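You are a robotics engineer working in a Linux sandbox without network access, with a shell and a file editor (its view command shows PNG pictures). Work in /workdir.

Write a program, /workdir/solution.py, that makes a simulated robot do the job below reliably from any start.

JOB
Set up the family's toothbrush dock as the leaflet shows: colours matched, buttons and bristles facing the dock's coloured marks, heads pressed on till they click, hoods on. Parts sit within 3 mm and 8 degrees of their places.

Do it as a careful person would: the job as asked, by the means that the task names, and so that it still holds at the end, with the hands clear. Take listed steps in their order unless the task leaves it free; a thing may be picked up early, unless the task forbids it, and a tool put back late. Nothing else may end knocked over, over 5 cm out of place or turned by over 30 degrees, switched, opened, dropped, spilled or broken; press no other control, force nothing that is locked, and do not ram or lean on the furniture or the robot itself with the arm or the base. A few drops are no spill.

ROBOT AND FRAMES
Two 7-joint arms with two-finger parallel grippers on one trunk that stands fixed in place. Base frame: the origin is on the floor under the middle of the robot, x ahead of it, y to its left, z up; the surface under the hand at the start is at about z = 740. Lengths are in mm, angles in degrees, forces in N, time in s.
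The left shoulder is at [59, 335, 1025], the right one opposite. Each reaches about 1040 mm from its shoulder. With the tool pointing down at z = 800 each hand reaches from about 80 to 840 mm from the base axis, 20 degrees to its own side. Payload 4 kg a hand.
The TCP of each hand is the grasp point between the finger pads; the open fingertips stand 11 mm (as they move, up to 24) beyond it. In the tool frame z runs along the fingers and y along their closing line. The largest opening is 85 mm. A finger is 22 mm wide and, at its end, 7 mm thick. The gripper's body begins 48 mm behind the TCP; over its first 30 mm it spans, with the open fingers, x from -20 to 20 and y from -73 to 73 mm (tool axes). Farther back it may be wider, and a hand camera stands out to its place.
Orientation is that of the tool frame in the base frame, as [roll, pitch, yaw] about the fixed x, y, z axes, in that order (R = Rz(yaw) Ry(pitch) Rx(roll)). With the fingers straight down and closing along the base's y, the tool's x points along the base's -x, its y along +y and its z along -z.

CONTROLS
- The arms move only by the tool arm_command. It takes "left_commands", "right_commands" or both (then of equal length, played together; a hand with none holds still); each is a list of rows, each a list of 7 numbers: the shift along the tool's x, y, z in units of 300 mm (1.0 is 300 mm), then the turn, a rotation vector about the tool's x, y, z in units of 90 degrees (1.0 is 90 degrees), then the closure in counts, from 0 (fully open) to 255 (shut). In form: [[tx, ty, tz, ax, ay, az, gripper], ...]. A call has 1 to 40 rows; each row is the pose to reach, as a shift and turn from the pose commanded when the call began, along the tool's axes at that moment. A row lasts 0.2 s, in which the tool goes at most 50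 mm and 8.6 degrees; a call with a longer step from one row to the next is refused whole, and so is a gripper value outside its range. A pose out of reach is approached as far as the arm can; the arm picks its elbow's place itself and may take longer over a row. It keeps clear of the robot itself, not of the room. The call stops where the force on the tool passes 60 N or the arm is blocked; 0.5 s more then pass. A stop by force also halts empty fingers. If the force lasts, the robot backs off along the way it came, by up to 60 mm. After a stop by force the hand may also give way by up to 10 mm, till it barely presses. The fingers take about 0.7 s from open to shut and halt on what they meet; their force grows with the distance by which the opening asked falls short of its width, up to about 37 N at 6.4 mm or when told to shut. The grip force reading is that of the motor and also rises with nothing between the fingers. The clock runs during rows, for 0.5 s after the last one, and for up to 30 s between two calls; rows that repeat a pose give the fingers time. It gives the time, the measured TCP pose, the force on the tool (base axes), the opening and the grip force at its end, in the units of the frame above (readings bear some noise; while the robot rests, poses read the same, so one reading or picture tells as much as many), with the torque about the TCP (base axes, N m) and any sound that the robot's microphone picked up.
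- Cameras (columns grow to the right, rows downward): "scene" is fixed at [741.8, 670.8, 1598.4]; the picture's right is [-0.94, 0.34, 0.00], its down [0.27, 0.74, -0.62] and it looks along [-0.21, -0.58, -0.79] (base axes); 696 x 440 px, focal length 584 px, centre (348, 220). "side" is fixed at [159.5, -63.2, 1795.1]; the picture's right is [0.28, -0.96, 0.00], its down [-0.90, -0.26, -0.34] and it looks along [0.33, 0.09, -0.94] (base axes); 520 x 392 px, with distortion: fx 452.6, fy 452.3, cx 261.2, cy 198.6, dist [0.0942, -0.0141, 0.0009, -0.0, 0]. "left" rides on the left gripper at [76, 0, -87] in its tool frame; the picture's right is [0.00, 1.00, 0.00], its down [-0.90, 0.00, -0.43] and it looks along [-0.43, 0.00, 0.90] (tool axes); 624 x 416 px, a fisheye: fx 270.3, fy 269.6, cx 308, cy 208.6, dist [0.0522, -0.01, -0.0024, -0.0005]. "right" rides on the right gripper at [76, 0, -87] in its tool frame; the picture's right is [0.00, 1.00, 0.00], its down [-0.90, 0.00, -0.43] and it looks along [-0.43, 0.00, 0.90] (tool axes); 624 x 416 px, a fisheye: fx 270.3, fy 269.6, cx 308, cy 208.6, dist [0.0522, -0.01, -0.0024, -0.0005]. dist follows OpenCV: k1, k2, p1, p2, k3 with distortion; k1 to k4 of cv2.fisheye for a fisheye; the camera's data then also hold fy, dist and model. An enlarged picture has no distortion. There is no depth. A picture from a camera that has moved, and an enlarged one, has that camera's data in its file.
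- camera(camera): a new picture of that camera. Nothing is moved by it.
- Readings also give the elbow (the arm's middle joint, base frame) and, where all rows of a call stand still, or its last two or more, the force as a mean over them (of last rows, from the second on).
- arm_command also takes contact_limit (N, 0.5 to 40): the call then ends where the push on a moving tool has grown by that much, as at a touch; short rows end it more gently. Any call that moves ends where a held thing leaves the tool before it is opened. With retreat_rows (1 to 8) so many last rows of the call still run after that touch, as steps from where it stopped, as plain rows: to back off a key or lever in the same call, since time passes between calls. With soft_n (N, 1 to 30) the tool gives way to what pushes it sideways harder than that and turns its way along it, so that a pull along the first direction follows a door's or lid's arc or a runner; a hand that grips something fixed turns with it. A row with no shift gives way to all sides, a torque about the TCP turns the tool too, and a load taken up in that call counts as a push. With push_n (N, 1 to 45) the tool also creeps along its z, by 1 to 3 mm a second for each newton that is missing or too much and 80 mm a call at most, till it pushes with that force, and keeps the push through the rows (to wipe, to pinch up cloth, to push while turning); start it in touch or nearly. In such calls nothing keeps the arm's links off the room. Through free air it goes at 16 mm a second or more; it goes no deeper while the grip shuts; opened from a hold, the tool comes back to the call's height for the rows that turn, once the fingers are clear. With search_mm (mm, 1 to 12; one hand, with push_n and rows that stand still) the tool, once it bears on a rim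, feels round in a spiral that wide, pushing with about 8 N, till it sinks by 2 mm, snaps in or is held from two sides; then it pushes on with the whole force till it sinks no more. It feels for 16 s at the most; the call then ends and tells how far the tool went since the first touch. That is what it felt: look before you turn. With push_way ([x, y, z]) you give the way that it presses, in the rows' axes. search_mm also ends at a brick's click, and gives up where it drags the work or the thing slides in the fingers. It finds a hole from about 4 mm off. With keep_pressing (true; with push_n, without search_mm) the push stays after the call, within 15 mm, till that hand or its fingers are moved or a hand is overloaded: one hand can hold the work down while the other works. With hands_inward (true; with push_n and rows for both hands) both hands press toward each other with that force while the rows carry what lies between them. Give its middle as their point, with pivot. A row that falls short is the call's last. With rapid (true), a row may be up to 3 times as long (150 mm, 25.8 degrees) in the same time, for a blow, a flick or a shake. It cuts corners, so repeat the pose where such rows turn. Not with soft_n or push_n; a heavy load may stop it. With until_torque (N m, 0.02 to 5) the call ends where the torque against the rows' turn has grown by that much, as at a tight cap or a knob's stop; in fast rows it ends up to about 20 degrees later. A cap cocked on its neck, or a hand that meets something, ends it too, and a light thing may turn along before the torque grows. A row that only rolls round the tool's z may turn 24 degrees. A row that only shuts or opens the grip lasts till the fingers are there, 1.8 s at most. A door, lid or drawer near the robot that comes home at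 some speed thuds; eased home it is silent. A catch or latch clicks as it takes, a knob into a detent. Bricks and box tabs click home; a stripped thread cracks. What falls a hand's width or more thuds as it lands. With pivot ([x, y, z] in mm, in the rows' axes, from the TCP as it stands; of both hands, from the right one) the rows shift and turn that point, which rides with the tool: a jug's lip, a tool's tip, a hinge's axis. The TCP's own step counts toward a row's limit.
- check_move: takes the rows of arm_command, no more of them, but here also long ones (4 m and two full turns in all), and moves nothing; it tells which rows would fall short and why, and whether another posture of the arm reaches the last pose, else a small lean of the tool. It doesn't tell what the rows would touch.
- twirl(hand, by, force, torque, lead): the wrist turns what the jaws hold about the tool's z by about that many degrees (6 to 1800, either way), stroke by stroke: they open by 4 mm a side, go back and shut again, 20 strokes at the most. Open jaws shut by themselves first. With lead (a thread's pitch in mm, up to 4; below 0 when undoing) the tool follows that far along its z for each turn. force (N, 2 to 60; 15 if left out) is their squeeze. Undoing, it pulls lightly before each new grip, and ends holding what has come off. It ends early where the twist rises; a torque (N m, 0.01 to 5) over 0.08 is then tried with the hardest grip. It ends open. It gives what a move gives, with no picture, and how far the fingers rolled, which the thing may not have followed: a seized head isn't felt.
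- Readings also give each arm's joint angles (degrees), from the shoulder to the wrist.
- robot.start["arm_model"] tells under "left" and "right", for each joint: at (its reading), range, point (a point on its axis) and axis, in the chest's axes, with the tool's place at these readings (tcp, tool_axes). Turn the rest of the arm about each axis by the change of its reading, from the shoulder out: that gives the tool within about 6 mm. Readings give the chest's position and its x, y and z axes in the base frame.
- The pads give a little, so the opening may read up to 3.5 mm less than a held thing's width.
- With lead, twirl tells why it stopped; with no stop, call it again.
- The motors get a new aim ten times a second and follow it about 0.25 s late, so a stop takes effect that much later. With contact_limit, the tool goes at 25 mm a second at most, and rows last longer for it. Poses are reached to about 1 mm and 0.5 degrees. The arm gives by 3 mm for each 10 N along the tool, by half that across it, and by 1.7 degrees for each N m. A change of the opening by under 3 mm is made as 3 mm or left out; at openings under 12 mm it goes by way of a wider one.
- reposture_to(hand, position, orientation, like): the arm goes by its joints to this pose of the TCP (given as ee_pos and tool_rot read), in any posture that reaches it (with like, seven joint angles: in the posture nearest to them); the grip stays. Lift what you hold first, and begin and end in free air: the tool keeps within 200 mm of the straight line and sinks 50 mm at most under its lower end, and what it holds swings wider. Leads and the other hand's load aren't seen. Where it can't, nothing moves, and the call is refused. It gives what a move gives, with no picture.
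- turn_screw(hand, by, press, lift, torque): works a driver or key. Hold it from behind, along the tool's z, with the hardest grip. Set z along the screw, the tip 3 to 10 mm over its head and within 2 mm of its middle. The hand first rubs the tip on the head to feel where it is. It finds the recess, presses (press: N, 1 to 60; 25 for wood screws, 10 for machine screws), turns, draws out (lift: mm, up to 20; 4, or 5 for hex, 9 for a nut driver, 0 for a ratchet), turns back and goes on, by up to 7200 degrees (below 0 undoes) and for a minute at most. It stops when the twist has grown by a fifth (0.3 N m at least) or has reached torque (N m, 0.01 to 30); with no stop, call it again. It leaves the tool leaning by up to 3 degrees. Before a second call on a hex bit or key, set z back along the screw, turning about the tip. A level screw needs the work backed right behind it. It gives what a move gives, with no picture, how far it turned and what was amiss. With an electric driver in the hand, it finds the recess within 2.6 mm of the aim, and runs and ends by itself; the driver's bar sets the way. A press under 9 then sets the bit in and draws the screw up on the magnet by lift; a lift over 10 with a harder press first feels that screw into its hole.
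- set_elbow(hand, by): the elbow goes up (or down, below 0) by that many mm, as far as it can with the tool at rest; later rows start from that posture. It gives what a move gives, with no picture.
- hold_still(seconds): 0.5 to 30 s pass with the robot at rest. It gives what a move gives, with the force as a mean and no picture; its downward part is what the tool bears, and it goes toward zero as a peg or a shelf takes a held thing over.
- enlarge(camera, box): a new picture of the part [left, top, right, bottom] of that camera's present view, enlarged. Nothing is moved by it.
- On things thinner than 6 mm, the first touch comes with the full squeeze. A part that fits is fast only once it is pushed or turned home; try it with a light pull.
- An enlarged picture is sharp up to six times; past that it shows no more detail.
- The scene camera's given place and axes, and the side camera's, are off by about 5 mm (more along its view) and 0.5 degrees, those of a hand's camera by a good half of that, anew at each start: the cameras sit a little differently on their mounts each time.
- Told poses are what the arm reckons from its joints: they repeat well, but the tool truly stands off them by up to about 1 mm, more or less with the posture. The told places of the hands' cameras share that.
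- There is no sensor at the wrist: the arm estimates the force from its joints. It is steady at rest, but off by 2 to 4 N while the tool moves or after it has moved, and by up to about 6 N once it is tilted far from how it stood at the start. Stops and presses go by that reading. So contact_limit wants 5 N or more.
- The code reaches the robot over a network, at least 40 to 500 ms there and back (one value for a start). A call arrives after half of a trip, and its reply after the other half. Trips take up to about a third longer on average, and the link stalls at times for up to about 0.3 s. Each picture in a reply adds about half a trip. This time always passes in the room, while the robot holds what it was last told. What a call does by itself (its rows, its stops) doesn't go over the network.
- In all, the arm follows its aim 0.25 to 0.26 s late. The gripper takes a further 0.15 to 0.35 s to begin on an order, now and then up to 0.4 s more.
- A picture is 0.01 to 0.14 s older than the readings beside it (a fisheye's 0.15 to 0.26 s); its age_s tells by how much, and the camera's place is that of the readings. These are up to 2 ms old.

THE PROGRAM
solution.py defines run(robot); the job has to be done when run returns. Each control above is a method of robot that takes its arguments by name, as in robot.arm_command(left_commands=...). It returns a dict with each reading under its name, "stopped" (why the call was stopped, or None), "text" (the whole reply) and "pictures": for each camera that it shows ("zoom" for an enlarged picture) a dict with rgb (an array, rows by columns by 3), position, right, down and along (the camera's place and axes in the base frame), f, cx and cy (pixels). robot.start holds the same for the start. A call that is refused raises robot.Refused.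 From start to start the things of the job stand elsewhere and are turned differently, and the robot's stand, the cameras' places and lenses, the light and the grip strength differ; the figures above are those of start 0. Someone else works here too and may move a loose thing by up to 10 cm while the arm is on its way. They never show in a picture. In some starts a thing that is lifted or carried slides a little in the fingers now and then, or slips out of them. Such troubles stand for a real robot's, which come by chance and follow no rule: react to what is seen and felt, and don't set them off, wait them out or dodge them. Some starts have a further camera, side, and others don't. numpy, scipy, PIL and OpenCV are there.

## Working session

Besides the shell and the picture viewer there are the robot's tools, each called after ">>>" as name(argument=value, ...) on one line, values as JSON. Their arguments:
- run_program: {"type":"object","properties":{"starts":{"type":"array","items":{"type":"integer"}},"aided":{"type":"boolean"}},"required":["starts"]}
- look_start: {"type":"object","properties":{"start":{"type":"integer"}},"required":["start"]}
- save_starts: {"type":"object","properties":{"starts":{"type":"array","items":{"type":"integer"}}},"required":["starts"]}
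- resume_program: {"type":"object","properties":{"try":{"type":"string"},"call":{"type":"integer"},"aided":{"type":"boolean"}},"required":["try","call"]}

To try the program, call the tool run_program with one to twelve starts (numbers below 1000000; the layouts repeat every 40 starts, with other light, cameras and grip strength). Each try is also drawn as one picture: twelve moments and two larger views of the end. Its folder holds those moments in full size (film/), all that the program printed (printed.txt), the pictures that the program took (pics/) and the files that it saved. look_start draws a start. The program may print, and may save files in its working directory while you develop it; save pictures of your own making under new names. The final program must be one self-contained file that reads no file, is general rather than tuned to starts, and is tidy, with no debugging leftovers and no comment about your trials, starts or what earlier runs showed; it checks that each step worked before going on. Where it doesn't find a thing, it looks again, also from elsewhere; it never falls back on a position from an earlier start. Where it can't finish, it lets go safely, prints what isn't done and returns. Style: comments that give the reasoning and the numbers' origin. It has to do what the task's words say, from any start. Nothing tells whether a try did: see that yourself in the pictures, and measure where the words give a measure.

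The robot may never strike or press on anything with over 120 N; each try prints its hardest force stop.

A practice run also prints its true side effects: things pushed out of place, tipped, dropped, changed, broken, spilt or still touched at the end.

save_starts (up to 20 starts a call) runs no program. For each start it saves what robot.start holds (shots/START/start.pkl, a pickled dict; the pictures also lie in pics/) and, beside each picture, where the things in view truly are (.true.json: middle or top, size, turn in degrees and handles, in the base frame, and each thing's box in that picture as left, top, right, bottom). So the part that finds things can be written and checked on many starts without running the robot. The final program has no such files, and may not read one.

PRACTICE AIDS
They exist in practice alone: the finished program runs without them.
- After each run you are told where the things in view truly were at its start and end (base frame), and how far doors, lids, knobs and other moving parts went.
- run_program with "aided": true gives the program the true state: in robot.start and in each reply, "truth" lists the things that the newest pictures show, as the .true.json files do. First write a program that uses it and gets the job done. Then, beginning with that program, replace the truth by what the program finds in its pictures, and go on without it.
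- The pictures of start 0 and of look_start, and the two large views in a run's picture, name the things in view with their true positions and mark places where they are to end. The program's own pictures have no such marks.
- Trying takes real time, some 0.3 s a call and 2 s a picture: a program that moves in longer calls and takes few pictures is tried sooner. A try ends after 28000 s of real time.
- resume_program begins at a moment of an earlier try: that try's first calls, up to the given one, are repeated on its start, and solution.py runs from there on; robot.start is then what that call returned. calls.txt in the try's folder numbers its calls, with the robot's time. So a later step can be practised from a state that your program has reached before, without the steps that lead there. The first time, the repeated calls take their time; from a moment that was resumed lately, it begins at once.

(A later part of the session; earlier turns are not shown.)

```bash
cd /workdir && sed -n 1,480p dev/src/60_job.py
```

```text
# ---------------------------------------------------------------------------------------------
# Getting about and knowing where things are
# ---------------------------------------------------------------------------------------------

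# (x, y, z, tilt) of the left hand for the survey; together with the right's they cover the table.
SURVEY_POSES = ((450, 390, 1060, 10), (420, 110, 1060, 10), (640, 110, 1090, 28), (640, 390, 1090, 28))
ON_TABLE = (3, 3, 0.6, 0.1, 0.1, 8)  # the spread of a standing thing's pose
FALLEN = (3, 3, 1, 5, 2, 5)  # and of a lying one's, with x along it
IN_SOCKET = (1.2, 1.2, 0.8, 0.6, 0.6, 3)  # and of a brush's in the dock
SEEN = 0.55  # the least support at which a fit counts as having found its thing


class Workplace:
    def __init__(self, robot):
        self.robot = robot
        self.arms = [Arm(robot, "right"), Arm(robot, "left")]
        self.room = Room()
        self.parts = []
        self.dock = self.rack = self.leaflet = None
        self.colours = {}  # socket x: colour

    # ----- moving ------------------------------------------------------------------------------

    @staticmethod
    def bulk(arm):
        """Points all over the hand and its load, in the tool frame."""
        points = hand_points(round(max(arm.opening, arm.asked_opening)))
        return np.vstack([points, apply(arm.held, arm.load.points)]) if arm.load else points

    def route(self, arm, *stops, margin=MARGIN, without=()):
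        """A load is carried low, so that it wouldn't fall far."""
        return [T for start, end in zip([arm.aim, *stops], stops) for T in self.room.route(
            arm, start, end, self.bulk(arm), margin, [arm.load, *without], low=bool(arm.load))]

    def park(self, arm):
        if gap(arm.pose, arm.park)[0] > 10:
            arm.go(self.route(arm, arm.park))
            arm.raise_elbow()

    def make_way(self, arm):
        self.park(next(other for other in self.arms if other is not arm))

    def travel(self, arm, *stops, margin=MARGIN, without=()):
        self.make_way(arm)
        path = self.route(arm, *stops, margin=margin, without=without)
        distance, angle = gap(arm.pose, path[-1])
        if (distance > 70 or angle > 15) and not arm.can_follow(path):
            arm.raise_elbow()
            path = self.route(arm, stops[-1], margin=margin, without=without)
            if not arm.can_follow(path):
                arm.shunned.append(stops[-1])
                raise Setback(f"the {arm.side} hand can't get there")
        # A load goes at 90 mm a second: faster than some 150, a handle that came down would topple.
        # So does a hand with little room, since the arm cuts corners the more, the faster it goes.
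        arm.go(path, step=18 if arm.load or margin < MARGIN else 45)

    def mend_posture(self, arm):
        """The way back to the usual posture swings wide, so it is taken high up."""
        for azimuth, tilt in itertools.product((0, 60, -60), (30, 55)):
            if arm.flipped and not arm.load:
                with contextlib.suppress(Setback, self.robot.Refused):
                    self.travel(arm, pose((530, 330 * arm.sign, 1160), tool_axes(azimuth, tilt)))
                    arm.reposture()

    def look_from(self, arms, points, cameras, attitudes=None):
        """Brings the camera that can do it best to one of the (price, place) pairs."""
        for _ in range(4):
            # The arm that is at work already is preferred.
            found = [(cost + (gap(arm.pose, arm.park)[0] < 10), T, arm) for arm in arms
                     for cost, T in itertools.islice(self.room.vantages(arm, points, cameras, attitudes), 1)]
            if not found:
                break
            _, T, arm = min(found, key=lambda entry: entry[0])
            arm.asked_opening = 85
            with contextlib.suppress(Setback):
                self.travel(arm, T)
                return arm
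        raise Setback("no place to look from")

    def circle_round(self, place, height):
        """Brings a camera to three sides of a place in turn, and yields its arm each time."""
        for side in 180, 60, -60:
            wish = place + spin([0, 0, side]) @ (110, 0, height)
            cameras = [(np.linalg.norm(step) / 30, wish + step)
                       for step in grid_of((-100, -50, 0, 50), (-60, 0, 60), (0, 50, 100, 150))]
            with contextlib.suppress(Setback):
                yield self.look_from(self.arms, circle(35, place, 4), cameras)

    def blockers(self, T, without):
        return [(body.shape, body.pose) for body in self.room.bodies
                if body not in without and not body.lost and gap(body.pose, T)[0] < 260]

    # ----- the first look round ----------------------------------------------------------------

    def survey(self):
        views = []
        for arm in self.arms:
            mine, arm.asked_opening = [], 85
            for x, y, z, tilt in SURVEY_POSES:
                with contextlib.suppress(Setback):
                    self.travel(arm, pose((x, y * arm.sign, z), tool_axes(0, tilt)))
                mine.append(arm.look())
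            # Most of what lies ahead of the robot is bare table.
            middle = np.array(grid_of(range(380, 700, 10), range(-400, 400, 10), [TABLE_Z]))
            arm.eye.table_tint = np.median(np.vstack([
                tint_of(sample(view.smooth(1), at)[sample(view.open_pixels(), at) > 0.99])
                for view, at in ((view, view.pixels(middle)) for view in mine)]), axis=0)
            views += mine
        return views

    def calibrate(self, arm, doubt):
        """Finds how the camera really sits, and where the dock is, which is known within `doubt`."""
        middle = apply(self.dock.pose, [(-50, 0, 34), (50, 0, 34)])
        cameras = [(np.linalg.norm(step) / 120, middle.mean(axis=0) + step) for step in
                   grid_of(range(-300, 101, 50), range(-250, 251, 50), (290, 340))]
        views = []
        for azimuths, tilts in (((-90, -75, -60), (0, 15)), ((-15, 0, 15), (40, 50)),
                                ((60, 75, 90), (0, 15)), ((135, 150, -135, -150), (-10, 0, 10))):
            attitudes = list(itertools.product(arm.sign * np.array(azimuths), tilts))
            with contextlib.suppress(Setback):
                self.look_from([arm], middle, cameras, attitudes)
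                views.append(arm.zoom(apply(self.dock.pose, [(-165, 0, 34), (165, 0, 34)]), 15))
        found = solve_mount(self.dock.pose, doubt, views)
        if found is None:
            raise Setback("the dock isn't where the survey put it")
        self.dock.pose, arm.eye.mount = upright((*found[0][:2, 3], TABLE_Z), yaw_of(found[0])), found[1]
        return views

    def read_marks(self, views):
        """Gives each socket the colour of the dot before it."""
        tints = []
        for x in SOCKETS_X:
            dot = apply(self.dock.pose, circle(3, (x, -28, 34), 8))
            tints.append(np.median([tint_of(sample(view.smooth(1), at)) - view.eye.table_tint for view in views
                                    for at in view.pixels(dot) if view.covers(at)], axis=0))
        order = min(itertools.permutations(COLOURS),
                    key=lambda names: np.linalg.norm(np.array(tints) - [TINTS[n] for n in names], axis=1).sum())
        self.colours = dict(zip(SOCKETS_X, order))

    def take_stock(self):
        views = self.survey()
        survey = Survey(views)
        found = survey.slab("white", 34, 165, 40), survey.slab("wood", 16, 100, 23), survey.leaflet()
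        if any(T is None for T in found):
            raise Setback("the dock, the rack of heads or the leaflet isn't in sight")
        self.dock, self.rack, self.leaflet = map(Body, ("dock", "rack", "leaflet"), (DOCK, RACK, LEAFLET), found)
        self.room.set_table(survey.table())
        self.list_parts(survey)
        # The nearer arm sees the dock from more sides; the other can then do with a single view.
        arms = sorted(self.arms, key=lambda arm: np.linalg.norm(arm.shoulder - self.dock.pose[:3, 3]))
        self.read_marks([view for arm, doubt in zip(arms, (8, 1)) for view in self.calibrate(arm, doubt)])
        # Now that the cameras are known, the same pictures tell more exactly where things are.
        self.list_parts(Survey(views))
        self.shift(self.rack, search(RACK, turned(self.rack.pose, (-2, 0, 2)), views, 8))
        for part in self.parts:
            if not part.lost and part.kind is not HEADS:
                guesses = turned(part.pose, np.arange(0, 90, 15) if part.kind is HOODS else [0])
                part.pose = search(part.shape, guesses, views, 18 if part.kind is HANDLES else 6)

    def list_parts(self, survey):
        free = self.room.table & ~footprint(self.dock.pose, 168, 43) & ~footprint(self.rack.pose, 103, 26)
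        free &= ~footprint(self.leaflet.pose @ pose((0, 100, 0)), 216, 105)
        self.parts = [Part(HEADS, None, self.rack.pose @ pose((x, 0, 16))) for x in PEGS_X]

        def add(kind, colours, places):
            for colour, T in itertools.zip_longest(colours, places):
                self.parts.append(Part(kind, colour, upright((550, 0, TABLE_Z)) if T is None else T))
                self.parts[-1].lost = T is None
                free[near(self.parts[-1].pose, 20)] &= T is None

        for kind in HANDLES, RINGS:
            for names in ("teal",), ("yellow",), ("red", "pink"):
                found = survey.posts(names[0], len(names), free) if kind is HANDLES \
                    else survey.spots(names[0], 6, 9, len(names), free)
                add(kind, names, sorted(found, key=lambda T: survey.lightness(T, 40 if kind is HANDLES else 6)))
        add(HOODS, [None] * 4, survey.spots("purple", 16, 11, 4, free))
        add(BEAKERS, [None], survey.cups(1, free))
        self.room.bodies = [self.dock, self.leaflet, self.rack, *self.parts]

    def shift(self, holder, T):
        """Gives the dock or the rack a new pose, and takes along what stands on it."""
        for part in self.parts:
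            if not part.lost and holder.bears(part) and all(arm.load is not part for arm in self.arms):
                part.pose = T @ inverse(holder.pose) @ part.pose
        holder.pose, holder.lost = T, False

    # ----- a close look ------------------------------------------------------------------------

    @staticmethod
    def fit_at_rest(part, guess, views, blockers):
        stand_in = copy.copy(part)
        stand_in.pose = guess
        if stand_in.lying:
            return fit(part.shape, guess, views, FALLEN, blockers, frame=upright(stand_in.middle, stand_in.heading))
        return fit(part.shape, guess, views, ON_TABLE, blockers)

    def measure(self, part, views, reach):
        """Fits a loose part to the views and stores its pose. Returns how far it was off."""
        kind, blockers = part.kind, self.blockers(part.pose, [part, self.rack])
        turns = [0]
        if reach > 5 and part.lying:
            turns = np.arange(-12, 13, 3)
        elif reach > 5 and kind.faces:
            turns = np.arange(0, 180, 10) if kind is HOODS else (-20, -10, 0, 10, 20, 160, 170, 180, 190, 200)
        guesses = [search(part.shape, turned(part.pose, turns, part.middle), views[-1:], reach, blockers)]
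        if reach > 5 and kind is HOODS and not part.lying:
            guesses = turned(guesses[0], (0, 90))  # its sides differ by 3 mm only
        result = likeliest(self.fit_at_rest(part, guess, views, blockers) for guess in guesses)
        if result.support < SEEN:
            part.lose(part.pose)
            raise Setback(f"the {part} isn't where it was")
        was = part.pose
        part.pose = upright(result.pose[:3, 3], yaw_of(result.pose if kind.faces else was)) \
            if part.standing else result.pose
        # Depth is what a camera is least sure of, and the pads have only a few mm of a ring to hold.
        hover = apply(part.pose, part.corners)[:, 2].min() - TABLE_Z
        if 2 < hover < 7:  # the rack and the sockets are higher than that
            part.pose = shifted(part.pose, (2 - hover) * UP)
        # Which end of a hood is open shows surely only when it stands on one of them.
        if reach > 5 and kind is HOODS and not part.lying \
                and looks_hollow(views[-1], upright(part.middle, part.heading)) == part.standing:
            part.pose = turned(part.pose, [180], part.middle, part.pose[:3, 0])[0]
        return gap(part.pose, was)

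    def look_aslant(self, points, side):
        """Brings a camera to look down at the points at about 45 degrees, from that bearing if it can."""
        cameras = [((turn / 30) ** 2 + abs(out - 150) / 60, points[-1] + spin([0, 0, side + turn]) @ (out, 0, up))
                   for turn, out, up in grid_of((-50, -25, 0, 25, 50), (110, 150, 190), (150, 200))]
        return self.look_from(self.arms, points, cameras)

    def read_button(self, handle):
        """Looks at the handle from one side after another till its panel is seen about face on."""
        side = yaw_of(handle.pose) - 90 if handle.yaw_known else 180.0
        aimed = handle.yaw_known
        for _ in range(7):
            view = self.look_aslant(on_axis(handle.pose, 60, 169), side).zoom(on_axis(handle.pose, 0, 169), 25)
            self.measure(handle, [view], 16)
            blockers = self.blockers(handle.pose, [handle])
            turn = panel_yaw(handle.colour, handle.pose, view, blockers)
            if turn is not None:
                result = fit(handle.shape + PANEL, turned(handle.pose, [turn])[0], [view], ON_TABLE, blockers)
                handle.pose = upright(result.pose[:3, 3], yaw_of(result.pose))
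            askew = abs(wrap(bearing_of(view.pose[:3, 3] - handle.pose[:3, 3]) - yaw_of(handle.pose) + 90))
            # Where no camera gets round far enough to see the panel, the yaw that it was aimed by stands.
            if (aimed and askew > 45) if turn is None else askew < (65 if aimed else 30):
                handle.yaw_known = True
                return
            aimed = turn is not None
            side = yaw_of(handle.pose) - 90 if aimed else side + 110
        raise Setback(f"the button of the {handle} wasn't seen")

    # ----- finding what has been moved or has fallen -------------------------------------------

    def review(self, views):
        """Notes as lost all that the wide views should show and don't."""
        for body in self.dock, self.rack, *self.parts:
            if body.lost or body.paint not in TINTS or getattr(body, "socket", None) is not None:
                continue
            points = apply(body.pose, body.points[::len(body.points) // 150 + 1])
            blockers = self.blockers(body.pose, [body]) + [(LEAFLET, self.leaflet.pose)]
            shares = [view.paint_at(body.paint, points, blockers) for view in views]
            shares = [share for share in shares if share is not None]
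            if shares and max(shares) < 0.25:
                if isinstance(body, Part):
                    body.lose(body.pose)
                body.lost = True

    def find(self, body):
        """Looks round where the thing was last seen, and failing that over the whole table."""
        for everywhere in False, True:
            views = self.survey() if everywhere else [
                arm.look() for arm in self.circle_round(np.array([*body.pose[:2, 3], TABLE_Z]), 300)]
            if not views:
                continue
            if not isinstance(body, Part):
                if self.find_holder(body, views):
                    return
                continue
            self.review(views)
            if self.rack.lost or self.dock.lost:
                return
            # The dock is as white as a head, and the beaker has no paint to go by.
            holders = {HEADS: [self.rack], BEAKERS: []}.get(body.kind, [self.dock, self.rack])
            known = [(other.shape, other.pose) for other in self.room.bodies if not other.lost and other not in holders]
            lumps = []
            for odds, place in self.suspects(body, [view.screened(known) for view in views], holders):
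                reach = body.kind.height / 2
                close = [arm.zoom(circle(reach, place, 8), 35) for arm in self.circle_round(place, 220)]
                if self.identify(body, place, close):
                    return
                if odds > 0.4 and body.paint in TINTS and len(close) > 1:
                    lumps.append(carve([view.screened(known) for view in close], body.paint, place, reach + 25))
            # Its paint is there but its outline doesn't fit, so it leans on something.
            for lump in lumps:
                if len(lump) > 40:
                    return self.fetch(body, lump)
        body.searches += 1
        raise Setback(f"the {body} is nowhere to be seen")

    def find_holder(self, holder, views):
        half_x, half_y, height = holder.corners.max(axis=0)
        found = Survey(views).slab(holder.paint, height, half_x, half_y)
        if found is None:
            return False
        found = upright(found[:3, 3], yaw_of(holder.pose) + wrap(yaw_of(found) - yaw_of(holder.pose), 180))
        found = search(holder.shape, turned(found, (-2, 0, 2)), views, 8)
        found = fit(holder.shape, found, views, ON_TABLE, reach=4).pose
        self.shift(holder, upright((*found[:2, 3], TABLE_Z), yaw_of(found)))
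        return True

    def suspects(self, part, views, holders):
        """Where the views show something like the part, on the table or the holders, as (odds, place)."""
        floor = np.full(GRID.shape[:2], TABLE_Z)
        for holder in holders:
            half_x, half_y, height = holder.corners.max(axis=0)
            floor[footprint(holder.pose, half_x, half_y)] += height
        survey = Survey(views, floor)
        length, width = part.kind.patch
        free = np.ones_like(self.room.table)
        for x, colour in self.colours.items():  # the dock's marks have the parts' paints
            if colour == part.paint or {colour, part.paint} == {"pink", "red"}:
                free &= ~footprint(self.dock.pose @ pose((x, -33, 0)), 17, 14)
        table = ndimage.binary_erosion(self.room.table, iterations=6)  # its edge is known to 15 mm
        found = [(min(area / (0.4 * width ** 2), (1.5 * length * width / area) ** 2, 1), middle)
                 for middle, area in survey.patches(part.paint, min(width / 2, 10), free) if table[cells_of(middle)]]
        if part.kind is BEAKERS:
            found += [(1, T[:2, 3]) for T in survey.cups(2, table)]
        # Most things come to rest within a hand's width or two of where they fell.
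        found = [(size * np.exp(-np.linalg.norm(middle - part.pose[:2, 3]) / 400),
                  np.array([*middle, floor[cells_of(middle)]])) for size, middle in found if size > 0.25]
        return sorted(found, key=lambda entry: -entry[0])[:4]

    def identify(self, part, place, views):
        """Tries the part at that place in each way that it can rest. Returns whether one fits the views."""
        kind, blockers, results = part.kind, self.blockers(upright(place), [part]), []
        for down in (0, 0, -1), *kind.rests:
            axes = Rotation.align_vectors([-UP], [down])[0].as_matrix()
            stand_in = copy.copy(part)
            stand_in.pose = part.rested(axes, place)
            turns = np.arange(0, 360, 10) if stand_in.lying or kind.faces else [0]
            reach = 16 + kind.height / 8
            stand_in.pose = search(part.shape, turned(stand_in.pose, turns, stand_in.middle), views, reach, blockers)
            for guess in turned(stand_in.pose, (0, 180) if len(turns) > 1 else [0], stand_in.middle):
                guesses = turned(guess, np.arange(-6, 7, 2) if len(turns) > 1 else [0], stand_in.middle)
                results.append(self.fit_at_rest(part, search(part.shape, guesses, views, 6, blockers), views, blockers))
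        ground = self.room.ground(0, [body for body in self.room.bodies if body.lost], floor=0)
        for result in sorted(results, key=lambda result: -result.evidence):
            if kind is BEAKERS:  # it is faint against the table, but nothing else has its wide round rim
                seen = result.support > 0.4
            else:  # straight edges of other things can feign an outline, so the paint has to be there too
                shares = [view.paint_at(part.paint, apply(result.pose, part.points), blockers) for view in views]
                seen = result.support > SEEN and np.mean([share for share in shares if share is not None] or 0) > 0.4
            if seen and np.mean(clearances(ground, result.pose, part.points) < -3) < 0.1:
                part.pose, part.lost = result.pose, False
                return True
        return False

    def fetch(self, part, points):
        """Pinches a part that can't be taken the usual way, wherever it allows, and lays it in the open."""
        without = [part] + [body for body in self.room.bodies if body.lost]
        middle, cost = points.mean(axis=0), self.room.pose_costs(without)
        if part.lost:
            axes = Rotation.align_vectors([np.linalg.svd(points - middle, full_matrices=False)[2][0]], [UP])[0]
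            part.pose = pose(middle, axes.as_matrix()) @ pose(-part.kind.height / 2 * UP)
        spots = self.room.free_spots(part, [middle[:2], (500, middle[1])]) + self.room.free_spots(part)
        for _, arm, T, opening in self.room.pinches(self.arms, points, without)[:15]:
            ends = [shifted(T, (spot - middle) * (1, 1, 0)) for spot in spots if np.hypot(*(spot - middle)[:2]) > 25]
            end = min(ends, key=lambda E, arm=arm, T=T: cost(arm, E, 85, 40) + gap(E, T)[0] / 150, default=T)
            self.make_way(arm)
            if arm.can_follow(self.room.route(arm, arm.aim, T, hand_points(85), without=without)[::2] + [T, end]):
                break
        else:
            return self.rake(part, points)
        arm.asked_opening = opening
        self.travel(arm, shifted(T, 45 * UP), without=without)
        arm.feel([T], step=5)
        arm.grip(0)
        if not 2 < arm.opening < opening - 3:
            arm.shunned.append(T)
            arm.grip(opening)
            arm.move([shifted(T, 45 * UP)], step=10)
            part.lose(part.pose)
            raise Setback(f"the fingers didn't close well on the {part}")
        arm.load, arm.held, part.gripped_at = part, inverse(arm.pose) @ part.pose, arm.opening
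        self.travel(arm, shifted(end, 20 * UP), margin=9, without=without)
        self.lower(arm, without)
        part.lose(part.pose)

    def rake(self, part, points):
        """Draws a part out from between two brushes, with the shut fingertips laid on it nearly level."""
        local = apply(inverse(self.dock.pose), points)
        (x, y, _), top = local.mean(axis=0), local[:, 2].max()
        lane, hand, ways = min(GAPS_X, key=lambda gap_x: abs(gap_x - x)), hand_points(0), []
        ground = self.room.ground(4, [body for body in self.room.bodies if self.dock.bears(body)])
        for arm, side in itertools.product(self.arms, (1, -1)):
            axes = tool_axes(yaw_of(self.dock.pose) - 90 * side, TILTS[-1])
            # 8 mm past the row, the fingers' links are at the handles; 33 mm before it, a part can be gripped.
            reach, pull = max(side * y - 3, -8), 33 * side - y
            path = [pose(apply(self.dock.pose, (lane, side * out, top + up)) - axes @ (-11, 0, fingertip_z(0)), axes)
                    for out, up in ((60, 8), (reach, 8), (reach, -5))]
            if abs(lane - x) < 15 and -16 < side * y < 28 and all(lift(ground, T, hand) <= 0 for T in path):
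                ways.append((abs(np.linalg.norm(arm.wrist(path[1])) - 500), arm, path, pull))  # mid-reach is best
        for _, arm, path, pull in sorted(ways, key=lambda way: way[0]):
            self.make_way(arm)
            if arm.can_follow(self.room.route(arm, arm.aim, path[0], hand)[::2] + path):
                break
        else:
            raise Setback(f"the {part} is out of the fingers' reach")
        arm.asked_opening = 0
        self.travel(arm, path[0])
        if not arm.feel(path[1:2])["stopped"]:
            arm.feel(path[2:])
            pressing = shifted(arm.aim, -1.2 * UP)  # some 5 N
            arm.move([pressing, shifted(pressing, pull * self.dock.pose[:3, 1])], step=4)
        part.lose(part.pose)
        arm.go([shifted(arm.aim, 8 * UP), path[0]], step=8)

    def lower(self, arm, without):
        """Goes down till the load or the fingers are on the table, and lets go."""
        room = -lift(self.room.ground(0, without, floor=1.5), arm.aim, hand_points(round(arm.opening)))
        arm.feel([shifted(arm.aim, -room * UP)])
        self.let_go(arm, arm.pose @ arm.held)

    def let_go(self, arm, T):
        part, arm.load = arm.load, None
        part.pose, part.lost = T, False
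        arm.grip(part.gripped_at + 10)
        rise = lift(self.room.ground(6), arm.aim, hand_points(round(arm.opening / 2)))
        arm.move([shifted(arm.aim, np.clip(rise, 25, 70) * UP)], step=12)


# ---------------------------------------------------------------------------------------------
# The job
# ---------------------------------------------------------------------------------------------

# Where to aim, in the hand's level axes, after each miss. The camera is least sure of the way that
# the hand points, so that is varied first, by about the play between a part and its seat.
AIMS = ((0, 0), (0, 0), (1.2, 0), (-1.2, 0), (0, 1.2), (0, -1.2))
# The spreads of a load's pose: as gripped, drawn down by its weight, and thrown about.
FIRM, DRAWN_DOWN, SWUNG = (1, 0.8, 0.3, 0.4, 0.7, 1), (0.6, 0.8, 6, 0.4, 0.7, 1), (8, 1.5, 10, 3, 12, 4)
CLICK_FORCE = 46.0  # N; push fits take up to 45, and the arm stops by itself at 60


class Job(Workplace):
    def __init__(self, robot):
        super().__init__(robot)
        self.setbacks = collections.Counter()  # by their wording, and by (kind, socket)
        self.turns = collections.Counter()  # by part; each one loosens the limit by a degree
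        self.looked_over = False  # the last look at everything has begun

    # ----- taking ------------------------------------------------------------------------------

    def peek(self, arm, T, points, side):
        """A pose near T, turned like it, in which the fingers and their load don't hide the points."""
        screens = [(finger_shape(max(arm.opening, arm.asked_opening)) + HAND_BODY[:1], np.eye(4))]
        if arm.load:
            screens.append((arm.load.shape, arm.held))
        ground, frame, found = self.room.ground(10, [arm.load]), spin([0, 0, attitude(T)[0]]), []
        for back, aside, up in grid_of(range(-15, 91, 15), (0, 20), (0, 20)):
            P = shifted(T, frame @ (-back, side * aside, up))
            P = shifted(P, max(lift(ground, P, self.bulk(arm)), 0) * UP)
            local = apply(inverse(P), points)
            hidden = np.any([piece.entry(apply(inverse(S), CAMERA[:3, 3]), apply(inverse(S), local), 2.5) < 1
                             for shape, S in screens for piece in solids(shape)], axis=0)
            price = 10 * hidden.mean() + gap(P, T)[0] / 60 + 0.3 * arm.strain(P) - abs(side) * aside / 30
            found.append((price, P))
        return min(found, key=lambda entry: entry[0])[1]

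    def take(self, plan):
        """Picks the part up. Returns False, with nothing touched, if it stands other than planned."""
        arm, part = plan.arm, plan.part
        shown = part.points[np.abs(part.points[:, 2] - part.grip_point(plan.face)[2]) < 53]
        arm.asked_opening = plan.opening
        self.travel(arm, self.peek(arm, shifted(plan.tool, 45 * UP), apply(part.pose, shown), 0))
        views = [arm.zoom(apply(part.pose, shown), 16)]
        shift, turn = self.measure(part, views, 14)
        if part.kind is HANDLES and shift > 3:
            part.yaw_known = False
        if shift > 5 or turn > 7 or (part.standing and not part.yaw_known):
            return False
```

```bash
cd /workdir && sed -n 481,960p dev/src/60_job.py
```

```text
        for _ in range(3):
            self.reach_for(plan)
            self.measure(part, views + [arm.zoom(apply(part.pose, shown), 8)], 4)
            if gap(arm.pose, plan.tool)[0] < 1.6:
                break
        self.close_on(plan)
        loose = apply(part.pose, part.corners)[:, 2].min() < TABLE_Z + 4
        arm.move([shifted(arm.aim, (14 if loose else part.kind.entry + 5) * UP)], step=8, rest=0)
        arm.check_load()
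        return True

    def over(self, plan):
        """The pose over the grip in which the fingers are clear of the part."""
        rise = lift(self.room.ground(4), plan.tool, hand_points(round(plan.face[2] / 2)))
        return shifted(plan.tool, max(rise, 25) * UP)

    def reach_for(self, plan):
        arm = plan.arm
        if gap(arm.pose, plan.tool)[0] > 12:
            self.travel(arm, self.over(plan), margin=4)
        if arm.feel([plan.tool], step=5)["stopped"] and gap(arm.pose, plan.tool)[0] > 2.5:
            self.give_up_grip(plan, "met something on their way to")

    def close_on(self, plan):
        arm, part, width = plan.arm, plan.part, plan.face[2]
        held, point = inverse(arm.pose) @ part.pose, part.grip_point(plan.face)
        arm.grip(width - part.kind.squeeze)
        if abs(arm.opening - width) > 2.2:
            self.give_up_grip(plan, "didn't close well on")
        # Closing draws the part to the middle and squares its faces to the pads.
        axes = (inverse(plan.tool) @ part.pose if part.kind.faces else held)[:3, :3]
        arm.held = pose(apply(held, point) * (1, 0, 1), axes) @ pose(-point)
        arm.load, part.gripped_at = part, arm.opening

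    def give_up_grip(self, plan, trouble):
        plan.arm.shunned.append(plan.tool)
        plan.arm.grip(plan.opening)
        plan.arm.move([self.over(plan)], step=10)
        raise Setback(f"the fingers {trouble} the {plan.part}")

    def measure_load(self, arm):
        """Finds how the load sits in the fingers, where it may have slid or swung. Returns whether it shows."""
        part = arm.load
        shape = part.shape + (CREASES + PANEL * part.yaw_known if part.kind is HANDLES else [])
        # The fingers leave little of it to see, so a wrong pose can fit too. The freer fit is
        # therefore the last resort, and any change has to fit clearly better: the best of many
        # wrong poses gains up to 10 in evidence by chance.
        for spread, border, margin in (DRAWN_DOWN, 10, 0), (SWUNG, 27, 12):
            view = arm.zoom(apply(arm.pose @ arm.held, part.points), border)
            guess = view.tool @ arm.held
            grip = pose(apply(view.tool, (0, 0, fingertip_z(arm.opening) - 8)), tool_axes(attitude(view.tool)[0], 0))
            sunk, (place, ahead, aside) = shifted(guess, -5 * UP), grip[:3, [3, 0, 1]].T
            if spread is DRAWN_DOWN:
                starts = [search(shape, [sunk], [view], 6, plane=UP[None])]
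            else:
                swings = np.linspace(-30, 30, 11) * min(100 / part.kind.height, 1)
                starts = [search(shape, turned(T, (-5, 0, 5), place, ahead), [view], 20, plane=np.array([ahead, UP]))
                          for T in turned(sunk, swings, place, aside)]
            firm = fit(shape, guess, [view], FIRM, frame=grip)
            slid = likeliest(fit(shape, guess, [view], spread, start=T, frame=grip) for T in starts)
            result = slid if slid.support > SEEN and slid.evidence > 1.25 * firm.evidence + margin else firm
            if result.support > (0.68 if spread is DRAWN_DOWN else 0.45):
                arm.held = inverse(view.tool) @ result.pose
                return True
        return False

    # ----- placing -----------------------------------------------------------------------------

    def stack(self, x):
        """The parts in place at that socket, from the bottom up."""
        return [part for kind in STEPS for part in self.parts if part.kind is kind and part.socket == x]

    @staticmethod
    def as_one(stack):
        """The shape of a whole stack in which each part sits right, and its pose."""
        shape = [piece for part in stack for piece in moved(part.shape, on_brush(part.kind))]
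        return shape, upright(stack[0].pose[:3, 3], yaw_of(stack[-1].pose))

    def seat_of(self, kind, x):
        return self.dock.pose @ pose(np.add(kind.seat, (x, 0, 0)))

    def carry_to_dock(self, arm, T):
        """Comes in square to the dock, and so not over the beaker or the other brushes."""
        side = np.sign(apply(inverse(self.dock.pose), arm.pose[:3, 3])[1])
        before = shifted(T, side * 115 * self.dock.pose[:3, 1])
        detour = np.linalg.norm((arm.pose - T)[:2, 3]) > 130 and arm.strain(before) < 6 \
            and lift(self.room.ground(MARGIN, [arm.load]), before, self.bulk(arm)) <= 0
        self.travel(arm, *([before] if detour else []), T)

    def view_seat(self, arm, x, goal):
        """Brings the load over its seat. Returns a view of the dock there, or two of the brush."""
        entry, stack, views = arm.load.kind.entry, self.stack(x), []
        if not stack:
            self.carry_to_dock(arm, shifted(goal, (entry + 27) * UP) @ inverse(arm.held))
            return [arm.zoom(apply(self.dock.pose, (x, 0, 34)), 85)]
        points = np.vstack([apply(below.pose, below.points) for below in stack])
        points = points[points[:, 2] > points[:, 2].max() - 45]
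        for side in 1, -1:
            T = self.peek(arm, shifted(goal, (entry + 12) * UP) @ inverse(arm.held), points, side)
            if views:
                self.travel(arm, T, margin=9)
            else:
                self.carry_to_dock(arm, T)
            views.append(arm.zoom(points, 10))
        return views

    def measure_socket(self, part, x, goal, views):
        """Returns `goal` as moved by what the views show of the dock round an empty socket."""
        blockers = self.blockers(goal, [part, self.dock])
        known, moved_on = (
            fit(DOCK, T, views, (2, 2, 0.6, 0.1, 0.1, 1), blockers, frame=T @ pose((x, 0, 34)))
            for T in (self.dock.pose, search(DOCK, [self.dock.pose], views, 8, blockers)))
        # The load may hide all but the dock's long edges, and then any shift along them fits as well.
        result = moved_on if moved_on.evidence > 1.25 * known.evidence + 12 else known
        if result.support < SEEN:
            self.dock.lost = True
            raise Setback("the dock isn't where it was")
        self.shift(self.dock, upright(result.pose[:3, 3], yaw_of(result.pose)))
        mouth = apply(result.pose, (x, 0, 34))
        return upright(mouth + (part.kind.seat[2] - 34) * UP, yaw_of(self.dock.pose if part.kind.period else goal))

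    def measure_stack(self, part, x, goal, views):
        """Returns `goal` as moved by what the views show of the brush that takes the part."""
        stack = self.stack(x)
        shape, base = self.as_one(stack)
        blockers = self.blockers(base, [part, *stack])
        result = fit(shape, search(shape, [base], views, 7, blockers), views, IN_SOCKET, blockers)
        if result.support < 0.45:
            self.dock.lost = True
            for below in stack:
                below.checked = False
            raise Setback(f"the brush for the {part} isn't where it was")
        mouth = on_axis(result.pose @ on_brush(part.kind), part.kind.entry)[0]
        twist = wrap(yaw_of(result.pose) - yaw_of(self.dock.pose)) if part.kind is HOODS else 0  # it follows the head
        return upright(mouth - part.kind.entry * UP, yaw_of(goal) + twist)

    def put(self, arm, x, goal):
        """Sets the load into its seat at socket x and lets go."""
        part, kind = arm.load, arm.load.kind
        for aim in AIMS:
            views, held = self.view_seat(arm, x, goal), arm.held
            seen = self.measure_load(arm)
            room = self.room.pose_costs([part, *self.stack(x)])(arm, goal @ inverse(arm.held), arm.opening + 9, 0)
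            if not seen or (max(gap(held, arm.held)) > 5 and room == np.inf):
                arm.shunned.append(goal @ inverse(held))
                raise Setback(f"the {part} has shifted too far in the fingers")
            views = [view.screened([(part.shape, view.tool @ arm.held)]) for view in views]
            seat = (self.measure_stack if self.stack(x) else self.measure_socket)(part, x, goal, views)
            tool = seat @ inverse(arm.held)
            tool = shifted(tool, spin([0, 0, attitude(tool)[0]])[:, :2] @ aim)
            above = shifted(tool, (kind.entry + 6) * UP)
            self.travel(arm, shifted(above, 8 * UP), margin=4)
            arm.go([above])
            # A head starts to grip its shaft 13 mm short of its seat, and one that has missed stops at
            # 20. A push of 12 N tells the two well apart: it takes the first down to about 7.
            clicked = arm.feel([above, shifted(tool, (11 if kind is HEADS else -1.5) * UP)]).get("heard")
            clicked = clicked or (kind is HEADS and arm.press(12))
            arm.check_load()
            if arm.pose[2, 3] - tool[2, 3] < kind.binds or not self.comes_off(arm, x):
                break
            arm.go([shifted(arm.aim, max(above[2, 3] + 5 - arm.aim[2, 3], 0) * UP)])
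        else:
            for below in self.stack(x):
                below.checked = False
            raise Setback(f"the {part} won't go on")
        part.needs_press = kind is HEADS and not (clicked or arm.press(CLICK_FORCE))
        self.let_go(arm, seat)
        part.socket, part.checked, part.doubts = x, False, 0

    def comes_off(self, arm, x):
        """Backs off after a miss. If the brush comes along, the load was on it after all."""
        rise = 17 * UP  # less than a socket's depth
        arm.go([shifted(arm.aim, rise)], step=8)
        if not self.stack(x):
            return True
        shape, base = self.as_one(self.stack(x))
        view = arm.zoom(on_axis(base, 100, 170), 25)
        blockers = self.blockers(base, [arm.load, *self.stack(x)]) + [(arm.load.shape, arm.pose @ arm.held)]
        stayed, came = (fit(shape, search(shape, [T], [view], 3, blockers), [view], IN_SOCKET, blockers)
                        for T in (base, shifted(base, rise)))
        if likeliest([stayed, came]) is stayed or came.support < SEEN:
            return True
        arm.feel([shifted(arm.aim, -rise)])
        return False

    def set_down(self, arm, goal):
        """Sets the load down on the table."""
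        part = arm.load
        self.travel(arm, shifted(goal, 30 * UP) @ inverse(arm.held))
        seen = self.measure_load(arm)
        tool = goal @ inverse(arm.held)
        tool = shifted(tool, max(lift(self.room.ground(0, [part]), tool, hand_points(round(arm.opening))), 0) * UP)
        if seen:
            arm.go([shifted(tool, 10 * UP)])
        arm.feel([shifted(tool, -2 * UP)], step=2)
        arm.check_load()
        if lean_of(goal) < 30:  # it settles on its foot
            goal = upright(goal[:3, 3], yaw_of(goal))
        self.let_go(arm, part.rested(goal[:3, :3], np.array([*on_axis(goal, part.kind.height / 2)[0, :2], TABLE_Z])))

    def free_hand(self, arm):
        """Sets a load down nearby, the way up that it is nearest to, and as level as the hand allows."""
        part, lean = arm.load, wrap(attitude(arm.pose)[1] - upright_tilt(arm.held))
        pick = Plan(0, arm, part, (0, 0, arm.opening), 0, arm.opening, arm.held, None)
        spots = self.room.free_spots(part, [arm.pose[:2, 3]]) + self.room.free_spots(part)
        plans = next(filter(None, (self.room.layings([pick], spots, 90 * round(lean / 90) + np.unique([-off, off]))
                                   for off in range(0, 46, 5))), None)
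        if not plans:
            raise Setback(f"no place to set the {part} down")
        self.set_down(arm, min(plans, key=lambda plan: plan.cost + np.dot(
            gap(plan.goal @ inverse(arm.held), arm.pose), (0.01, 0.02))).goal)

    # ----- making sure -------------------------------------------------------------------------

    def see_on_seat(self, part):
        """Measures a part that has been let go. Returns how far it stands proud, or None if it isn't there."""
        kind, stack = part.kind, self.stack(part.socket)
        below = stack[:stack.index(part)]
        points = on_axis(part.pose, -25 * bool(below), kind.height)
        front, view = yaw_of(self.dock.pose) - 90, None
        for side in sorted((front - 25, front + 25, front + 155, front - 155), key=lambda side: abs(wrap(side - 180))):
            try:
                view = self.look_aslant(points, side).zoom(points, 30)
            except Setback:
                continue
            seat = self.seat_of(kind, part.socket)
            if below:  # it goes by the brush, which has some play in its socket
                shape, base = self.as_one(below)
                blockers = self.blockers(base, below)
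                seen = fit(shape, search(shape, [base], [view], 6, blockers), [view], IN_SOCKET, blockers)
                seat = pose((seen.pose @ on_brush(kind))[:3, 3], seat[:3, :3])
            blockers, play = self.blockers(seat, [part]), 0.3 if below else 2
            spread = play, play, 1, 1, 1, 4
            turns = turned(seat, np.arange(-48, 49, 6) if kind.faces else [0])
            guesses = (search(part.shape, turns, [view], 2 * play, blockers),
                       search(part.shape, [shifted(seat, 10 * UP)], [view], 12, blockers, plane=UP[None]))
            home, proud = (fit(part.shape, T, [view], spread, blockers) for T in guesses)
            result = proud if proud.evidence > 1.15 * home.evidence else home
            if kind is HEADS and result.support < 0.7:  # it half fits with each tuft taken for the next
                result = likeliest(fit(part.shape, T, [view], spread, blockers)
                                   for T in turned(result.pose, range(-30, 31, 6)))
            if result.support > SEEN:
                part.pose = upright(result.pose[:3, 3], yaw_of(result.pose if kind.faces else part.pose))
                return result.pose[2, 3] - seat[2, 3]
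        if view is None:
            raise Setback(f"no place to look at the {part} from")
        return None

    def check(self, part):
        """Looks whether a part that has been let go sits right, and sees to it if it doesn't."""
        x, kind, stack = part.socket, part.kind, self.stack(part.socket)
        part.doubts += 1
        proud = self.see_on_seat(part)
        if proud is None:
            was = self.dock.pose
            self.find(self.dock)
            if gap(was, self.dock.pose)[0] > 3:
                return
            for other in stack:
                other.checked = False
            for other in stack[stack.index(part):]:
                other.lose(other.pose)
            raise Setback(f"the {part} isn't in its place any more")
        if kind is HANDLES:
            try:
                self.read_button(part)
            finally:  # it has just been seen there, so one poor picture doesn't make it lost
                part.lost, part.socket = False, x
        off = inverse(self.seat_of(kind, x)) @ part.pose
        # A fitted height is good to 2 mm. A part that is down is centred by its seat, so the wide
        # limit for its place only has to allow for the arms, which may disagree by 4 mm.
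        if proud > 3.3 or np.hypot(*off[:2, 3]) > 7 or part.needs_press:
            if kind in (HEADS, HOODS):  # drawing these off could pull the whole brush out
                self.press_on_top(part)
            elif stack[-1] is part:
                part.socket = None
            raise Setback(f"the {part} didn't sit right")
        twist = wrap(yaw_of(off), kind.period) if kind.period else 0
        brush = [other for other in stack if other.kind in (HANDLES, HEADS)]
        if part in brush:  # once clicked together they turn as one, so they share their error
            twist = np.mean([wrap(yaw_of(other.pose) - yaw_of(self.dock.pose)) for other in brush])
        if abs(twist) > (6 if self.looked_over else kind.twist) + self.turns[part]:
            self.turns[part] += 1
            self.turn_in_place(part, -twist)
        else:
            part.checked, part.doubts = True, 0

    def turn_in_place(self, part, angle):
        """Grips a part that sits in its seat and turns it about the brush's axis."""
        stack = self.stack(part.socket)
        pivot, cost = on_axis(stack[0].pose, 160)[0], self.room.pose_costs(stack[:stack.index(part) + 1])
        plan = self.feasible(self.room.plans(self.room.picks(self.arms, part, cost),
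                                             turned(part.pose, [angle], pivot)[0], 360, cost))
        if not plan:
            raise Setback(f"the {part} is out of the fingers' reach")
        plan.arm.asked_opening = plan.opening
        self.travel(plan.arm, shifted(self.over(plan), 15 * UP))
        self.reach_for(plan)
        self.close_on(plan)
        plan.arm.feel(turned(plan.arm.aim, (angle / 2, angle), pivot))
        for other in stack if part.kind is not HOODS else ():
            other.pose = turned(other.pose, [angle], pivot)[0]
        self.let_go(plan.arm, plan.goal)

    def press_on_top(self, part):
        """Pushes a head or a hood home with the shut fingertips."""
        ways, cost = [], self.room.pose_costs(self.stack(part.socket))
        for arm, turn, tilt in itertools.product(self.arms, AZIMUTHS, TILTS):
            # Steep fingers push with their ends, the seam across the head's width. Slanting ones
            # would slide off, so they set their lower edge into the step between its back and its tufts.
            slanting = abs(tilt) > 20
            if slanting or turn % 180 == 90:
                axes = tool_axes(yaw_of(part.pose) + turn, tilt)
                top = apply(part.pose, (0, -3.5 * (slanting and part.kind is HEADS), part.kind.height))
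                T = pose(top - axes @ (-11 * np.sign(tilt) * slanting, 0, fingertip_z(0)), axes)
                ways.append((cost(arm, T, 0, 30) + (tilt / 12) ** 2, arm, T))
        _, arm, T = min(ways, key=lambda way: way[0])
        arm.asked_opening = 0
        self.travel(arm, shifted(T, 14 * UP))
        if not arm.feel([shifted(T, -6 * UP)]).get("heard"):
            arm.press(CLICK_FORCE + 4 if part.kind is HEADS else 10)
        arm.move([shifted(arm.aim, 30 * UP)], step=12)
        part.needs_press, part.pose = False, self.seat_of(part.kind, part.socket)

    # ----- the steps ---------------------------------------------------------------------------

    def feasible(self, plans):
        """The first of the plans that the arm itself finds in reach all along."""
        refused = []
        for plan in plans:
            arm, part, tool = plan.arm, plan.part, plan.tool
            end = plan.goal @ inverse(plan.held)
            if len(refused) == 12:
                break
            if any(arm is other and gap(tool, T)[1] + gap(end, E)[1] < 35 and gap(end, E)[0] < 60
                   for other, T, E in refused):
                continue
            hand = hand_points(round(plan.opening))
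            loaded = np.vstack([hand, apply(plan.held, part.points)])
            self.make_way(arm)
            with contextlib.suppress(Setback):
                if arm.can_follow(self.room.route(arm, arm.aim, tool, hand)[::2] + [tool]
                                  + self.room.route(arm, tool, end, loaded, without=[part], low=True)):
                    return plan
            refused.append((arm, tool, end))
        return None

    def shunt(self, parts, onward):
        """Moves one of the parts to where it stands free, or at least a step nearer to that."""
        for part in parts:
            choices = [self.room.relays(self.arms, part, [0], onward)] if part.standing \
                else self.room.rightings(self.arms, part)
            plan = next(filter(None, (self.feasible(filter(part.untried, plans)) for plans in choices)), None)
            if plan:
                if self.take(plan):
                    part.laid_at.append(plan.goal)
                    self.set_down(plan.arm, plan.goal)
                return
        part = min(parts, key=lambda part: self.setbacks[part])
        self.setbacks[part] += 1
        self.fetch(part, apply(part.pose, part.points))

    def at_hand(self, kind, x):
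        """The loose parts of this kind that would do for socket x."""
        colour = self.colours[x] if kind in (HANDLES, RINGS) else None
        return [part for part in self.parts
                if part.kind is kind and part.colour == colour and part.socket is None and not part.lost]

    def fill(self, kind, x):
        """One go at getting a part of this kind into its place at socket x."""
        parts = self.at_hand(kind, x)
        if parts[0].standing and not parts[0].yaw_known:
            self.read_button(parts[0])
        goal, stack = self.seat_of(kind, x), self.stack(x)
        picks = cheapest_first(pick for part in parts if part.standing for pick in self.room.picks(self.arms, part))
        onward = functools.partial(self.room.plans, goal=goal, period=kind.period,
                                   cost=self.room.pose_costs(stack + (parts if len(parts) == 1 else [])))
        plan = self.feasible([plan for plan in onward(picks) if plan.cost < 9])
        if not plan:
            return self.shunt(parts, onward)
        try:
            if self.take(plan):
                self.put(plan.arm, x, plan.goal)
        finally:
            part = plan.part
            if part.lost and np.linalg.norm((part.pose - goal)[:2, 3]) < 10:  # it may have dropped into place
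                part.lost, part.pose, part.socket, part.checked = False, plan.goal, x, False

    def undone(self):
        """The (kind, socket) pairs that are still to be filled, in the leaflet's order."""
        # The far end first: a hand that leans in from the robot's side then passes over less.
        sockets = sorted(SOCKETS_X, key=lambda x: -min(
            np.linalg.norm(self.seat_of(HANDLES, x)[:2, 3] - arm.shoulder[:2]) for arm in self.arms))
        return [(kind, x) for kind in STEPS for x in ([WELL_X] if kind is BEAKERS else sockets)
                if not any(part.kind is kind for part in self.stack(x))]

    def advance(self):
        """Does what is most pressing. Returns False when nothing is left to do."""
        for arm in self.arms:
            self.mend_posture(arm)
        if not self.colours:
            self.take_stock()
            return True
        undone = self.undone()
        ready = [task for task in undone if task[0] is undone[0][0] and self.at_hand(*task)]
        # The search for a missing part is taken up again when nothing else can be done.
        lost = [body for body in self.room.bodies if body.lost and not (body.missing and ready)]
        unchecked = [part for x in (WELL_X, *SOCKETS_X) for part in self.stack(x)
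                     if not part.checked and part.doubts < 4]
        if any(arm.load for arm in self.arms):
            self.free_hand(next(arm for arm in self.arms if arm.load))
        elif unchecked and not self.dock.lost:
            self.check(unchecked[0])
        elif lost:
            self.find(min(lost, key=lambda body: (isinstance(body, Part), body.searches, -body.corners[:, 2].max())))
        elif ready:
            # Within a step, a socket that gives trouble waits till the others have made room.
            kind, x = min(ready, key=lambda task: self.setbacks[task])
            try:
                self.fill(kind, x)
            except Setback:
                self.setbacks[kind, x] += 1
                raise
        elif not self.looked_over:
            self.looked_over = True
            for x in WELL_X, *SOCKETS_X:
                self.stack(x)[0].checked = self.stack(x)[-1].checked = False
        else:
            return False
        return True

    def work(self):
        for _ in range(250):  # some 50 goes do it when all is well
            try:
                if not self.advance():
                    break
            # A picture that shows nothing of use may also leave the arithmetic with nothing to go on.
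            except (Setback, self.robot.Refused, ValueError, IndexError, cv2.error) as trouble:
                print(f"Setback: {trouble}.")
                self.setbacks[str(trouble)] += 1
                if self.setbacks[str(trouble)] > 8:
                    break

    def withdraw(self):
        """Sets down whatever is still held and takes the hands clear."""
        for arm in sorted(self.arms, key=lambda arm: arm.load is None):
            for _ in range(3):
                with contextlib.suppress(Setback, self.robot.Refused):
                    if arm.load:
                        self.free_hand(arm)
                    self.park(arm)

    def report(self):
        if not self.colours:
            print("Not done: nothing has been set up.")
            return
        missing = [f"{self.colours.get(x, 'dock')}'s {kind.name}" for kind, x in self.undone()]
        doubtful = [str(part) for part in self.parts if part.socket is not None and not part.checked]
        if missing:
            print("Not done: " + ", ".join(missing) + ".")
        if doubtful:
            print("Placed, but not seen to sit right: " + ", ".join(doubtful) + ".")
        if not missing and not doubtful:
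            print("The dock is set up.")


def run(robot):
    job = Job(robot)
    job.work()
    job.withdraw()
    job.report()
```

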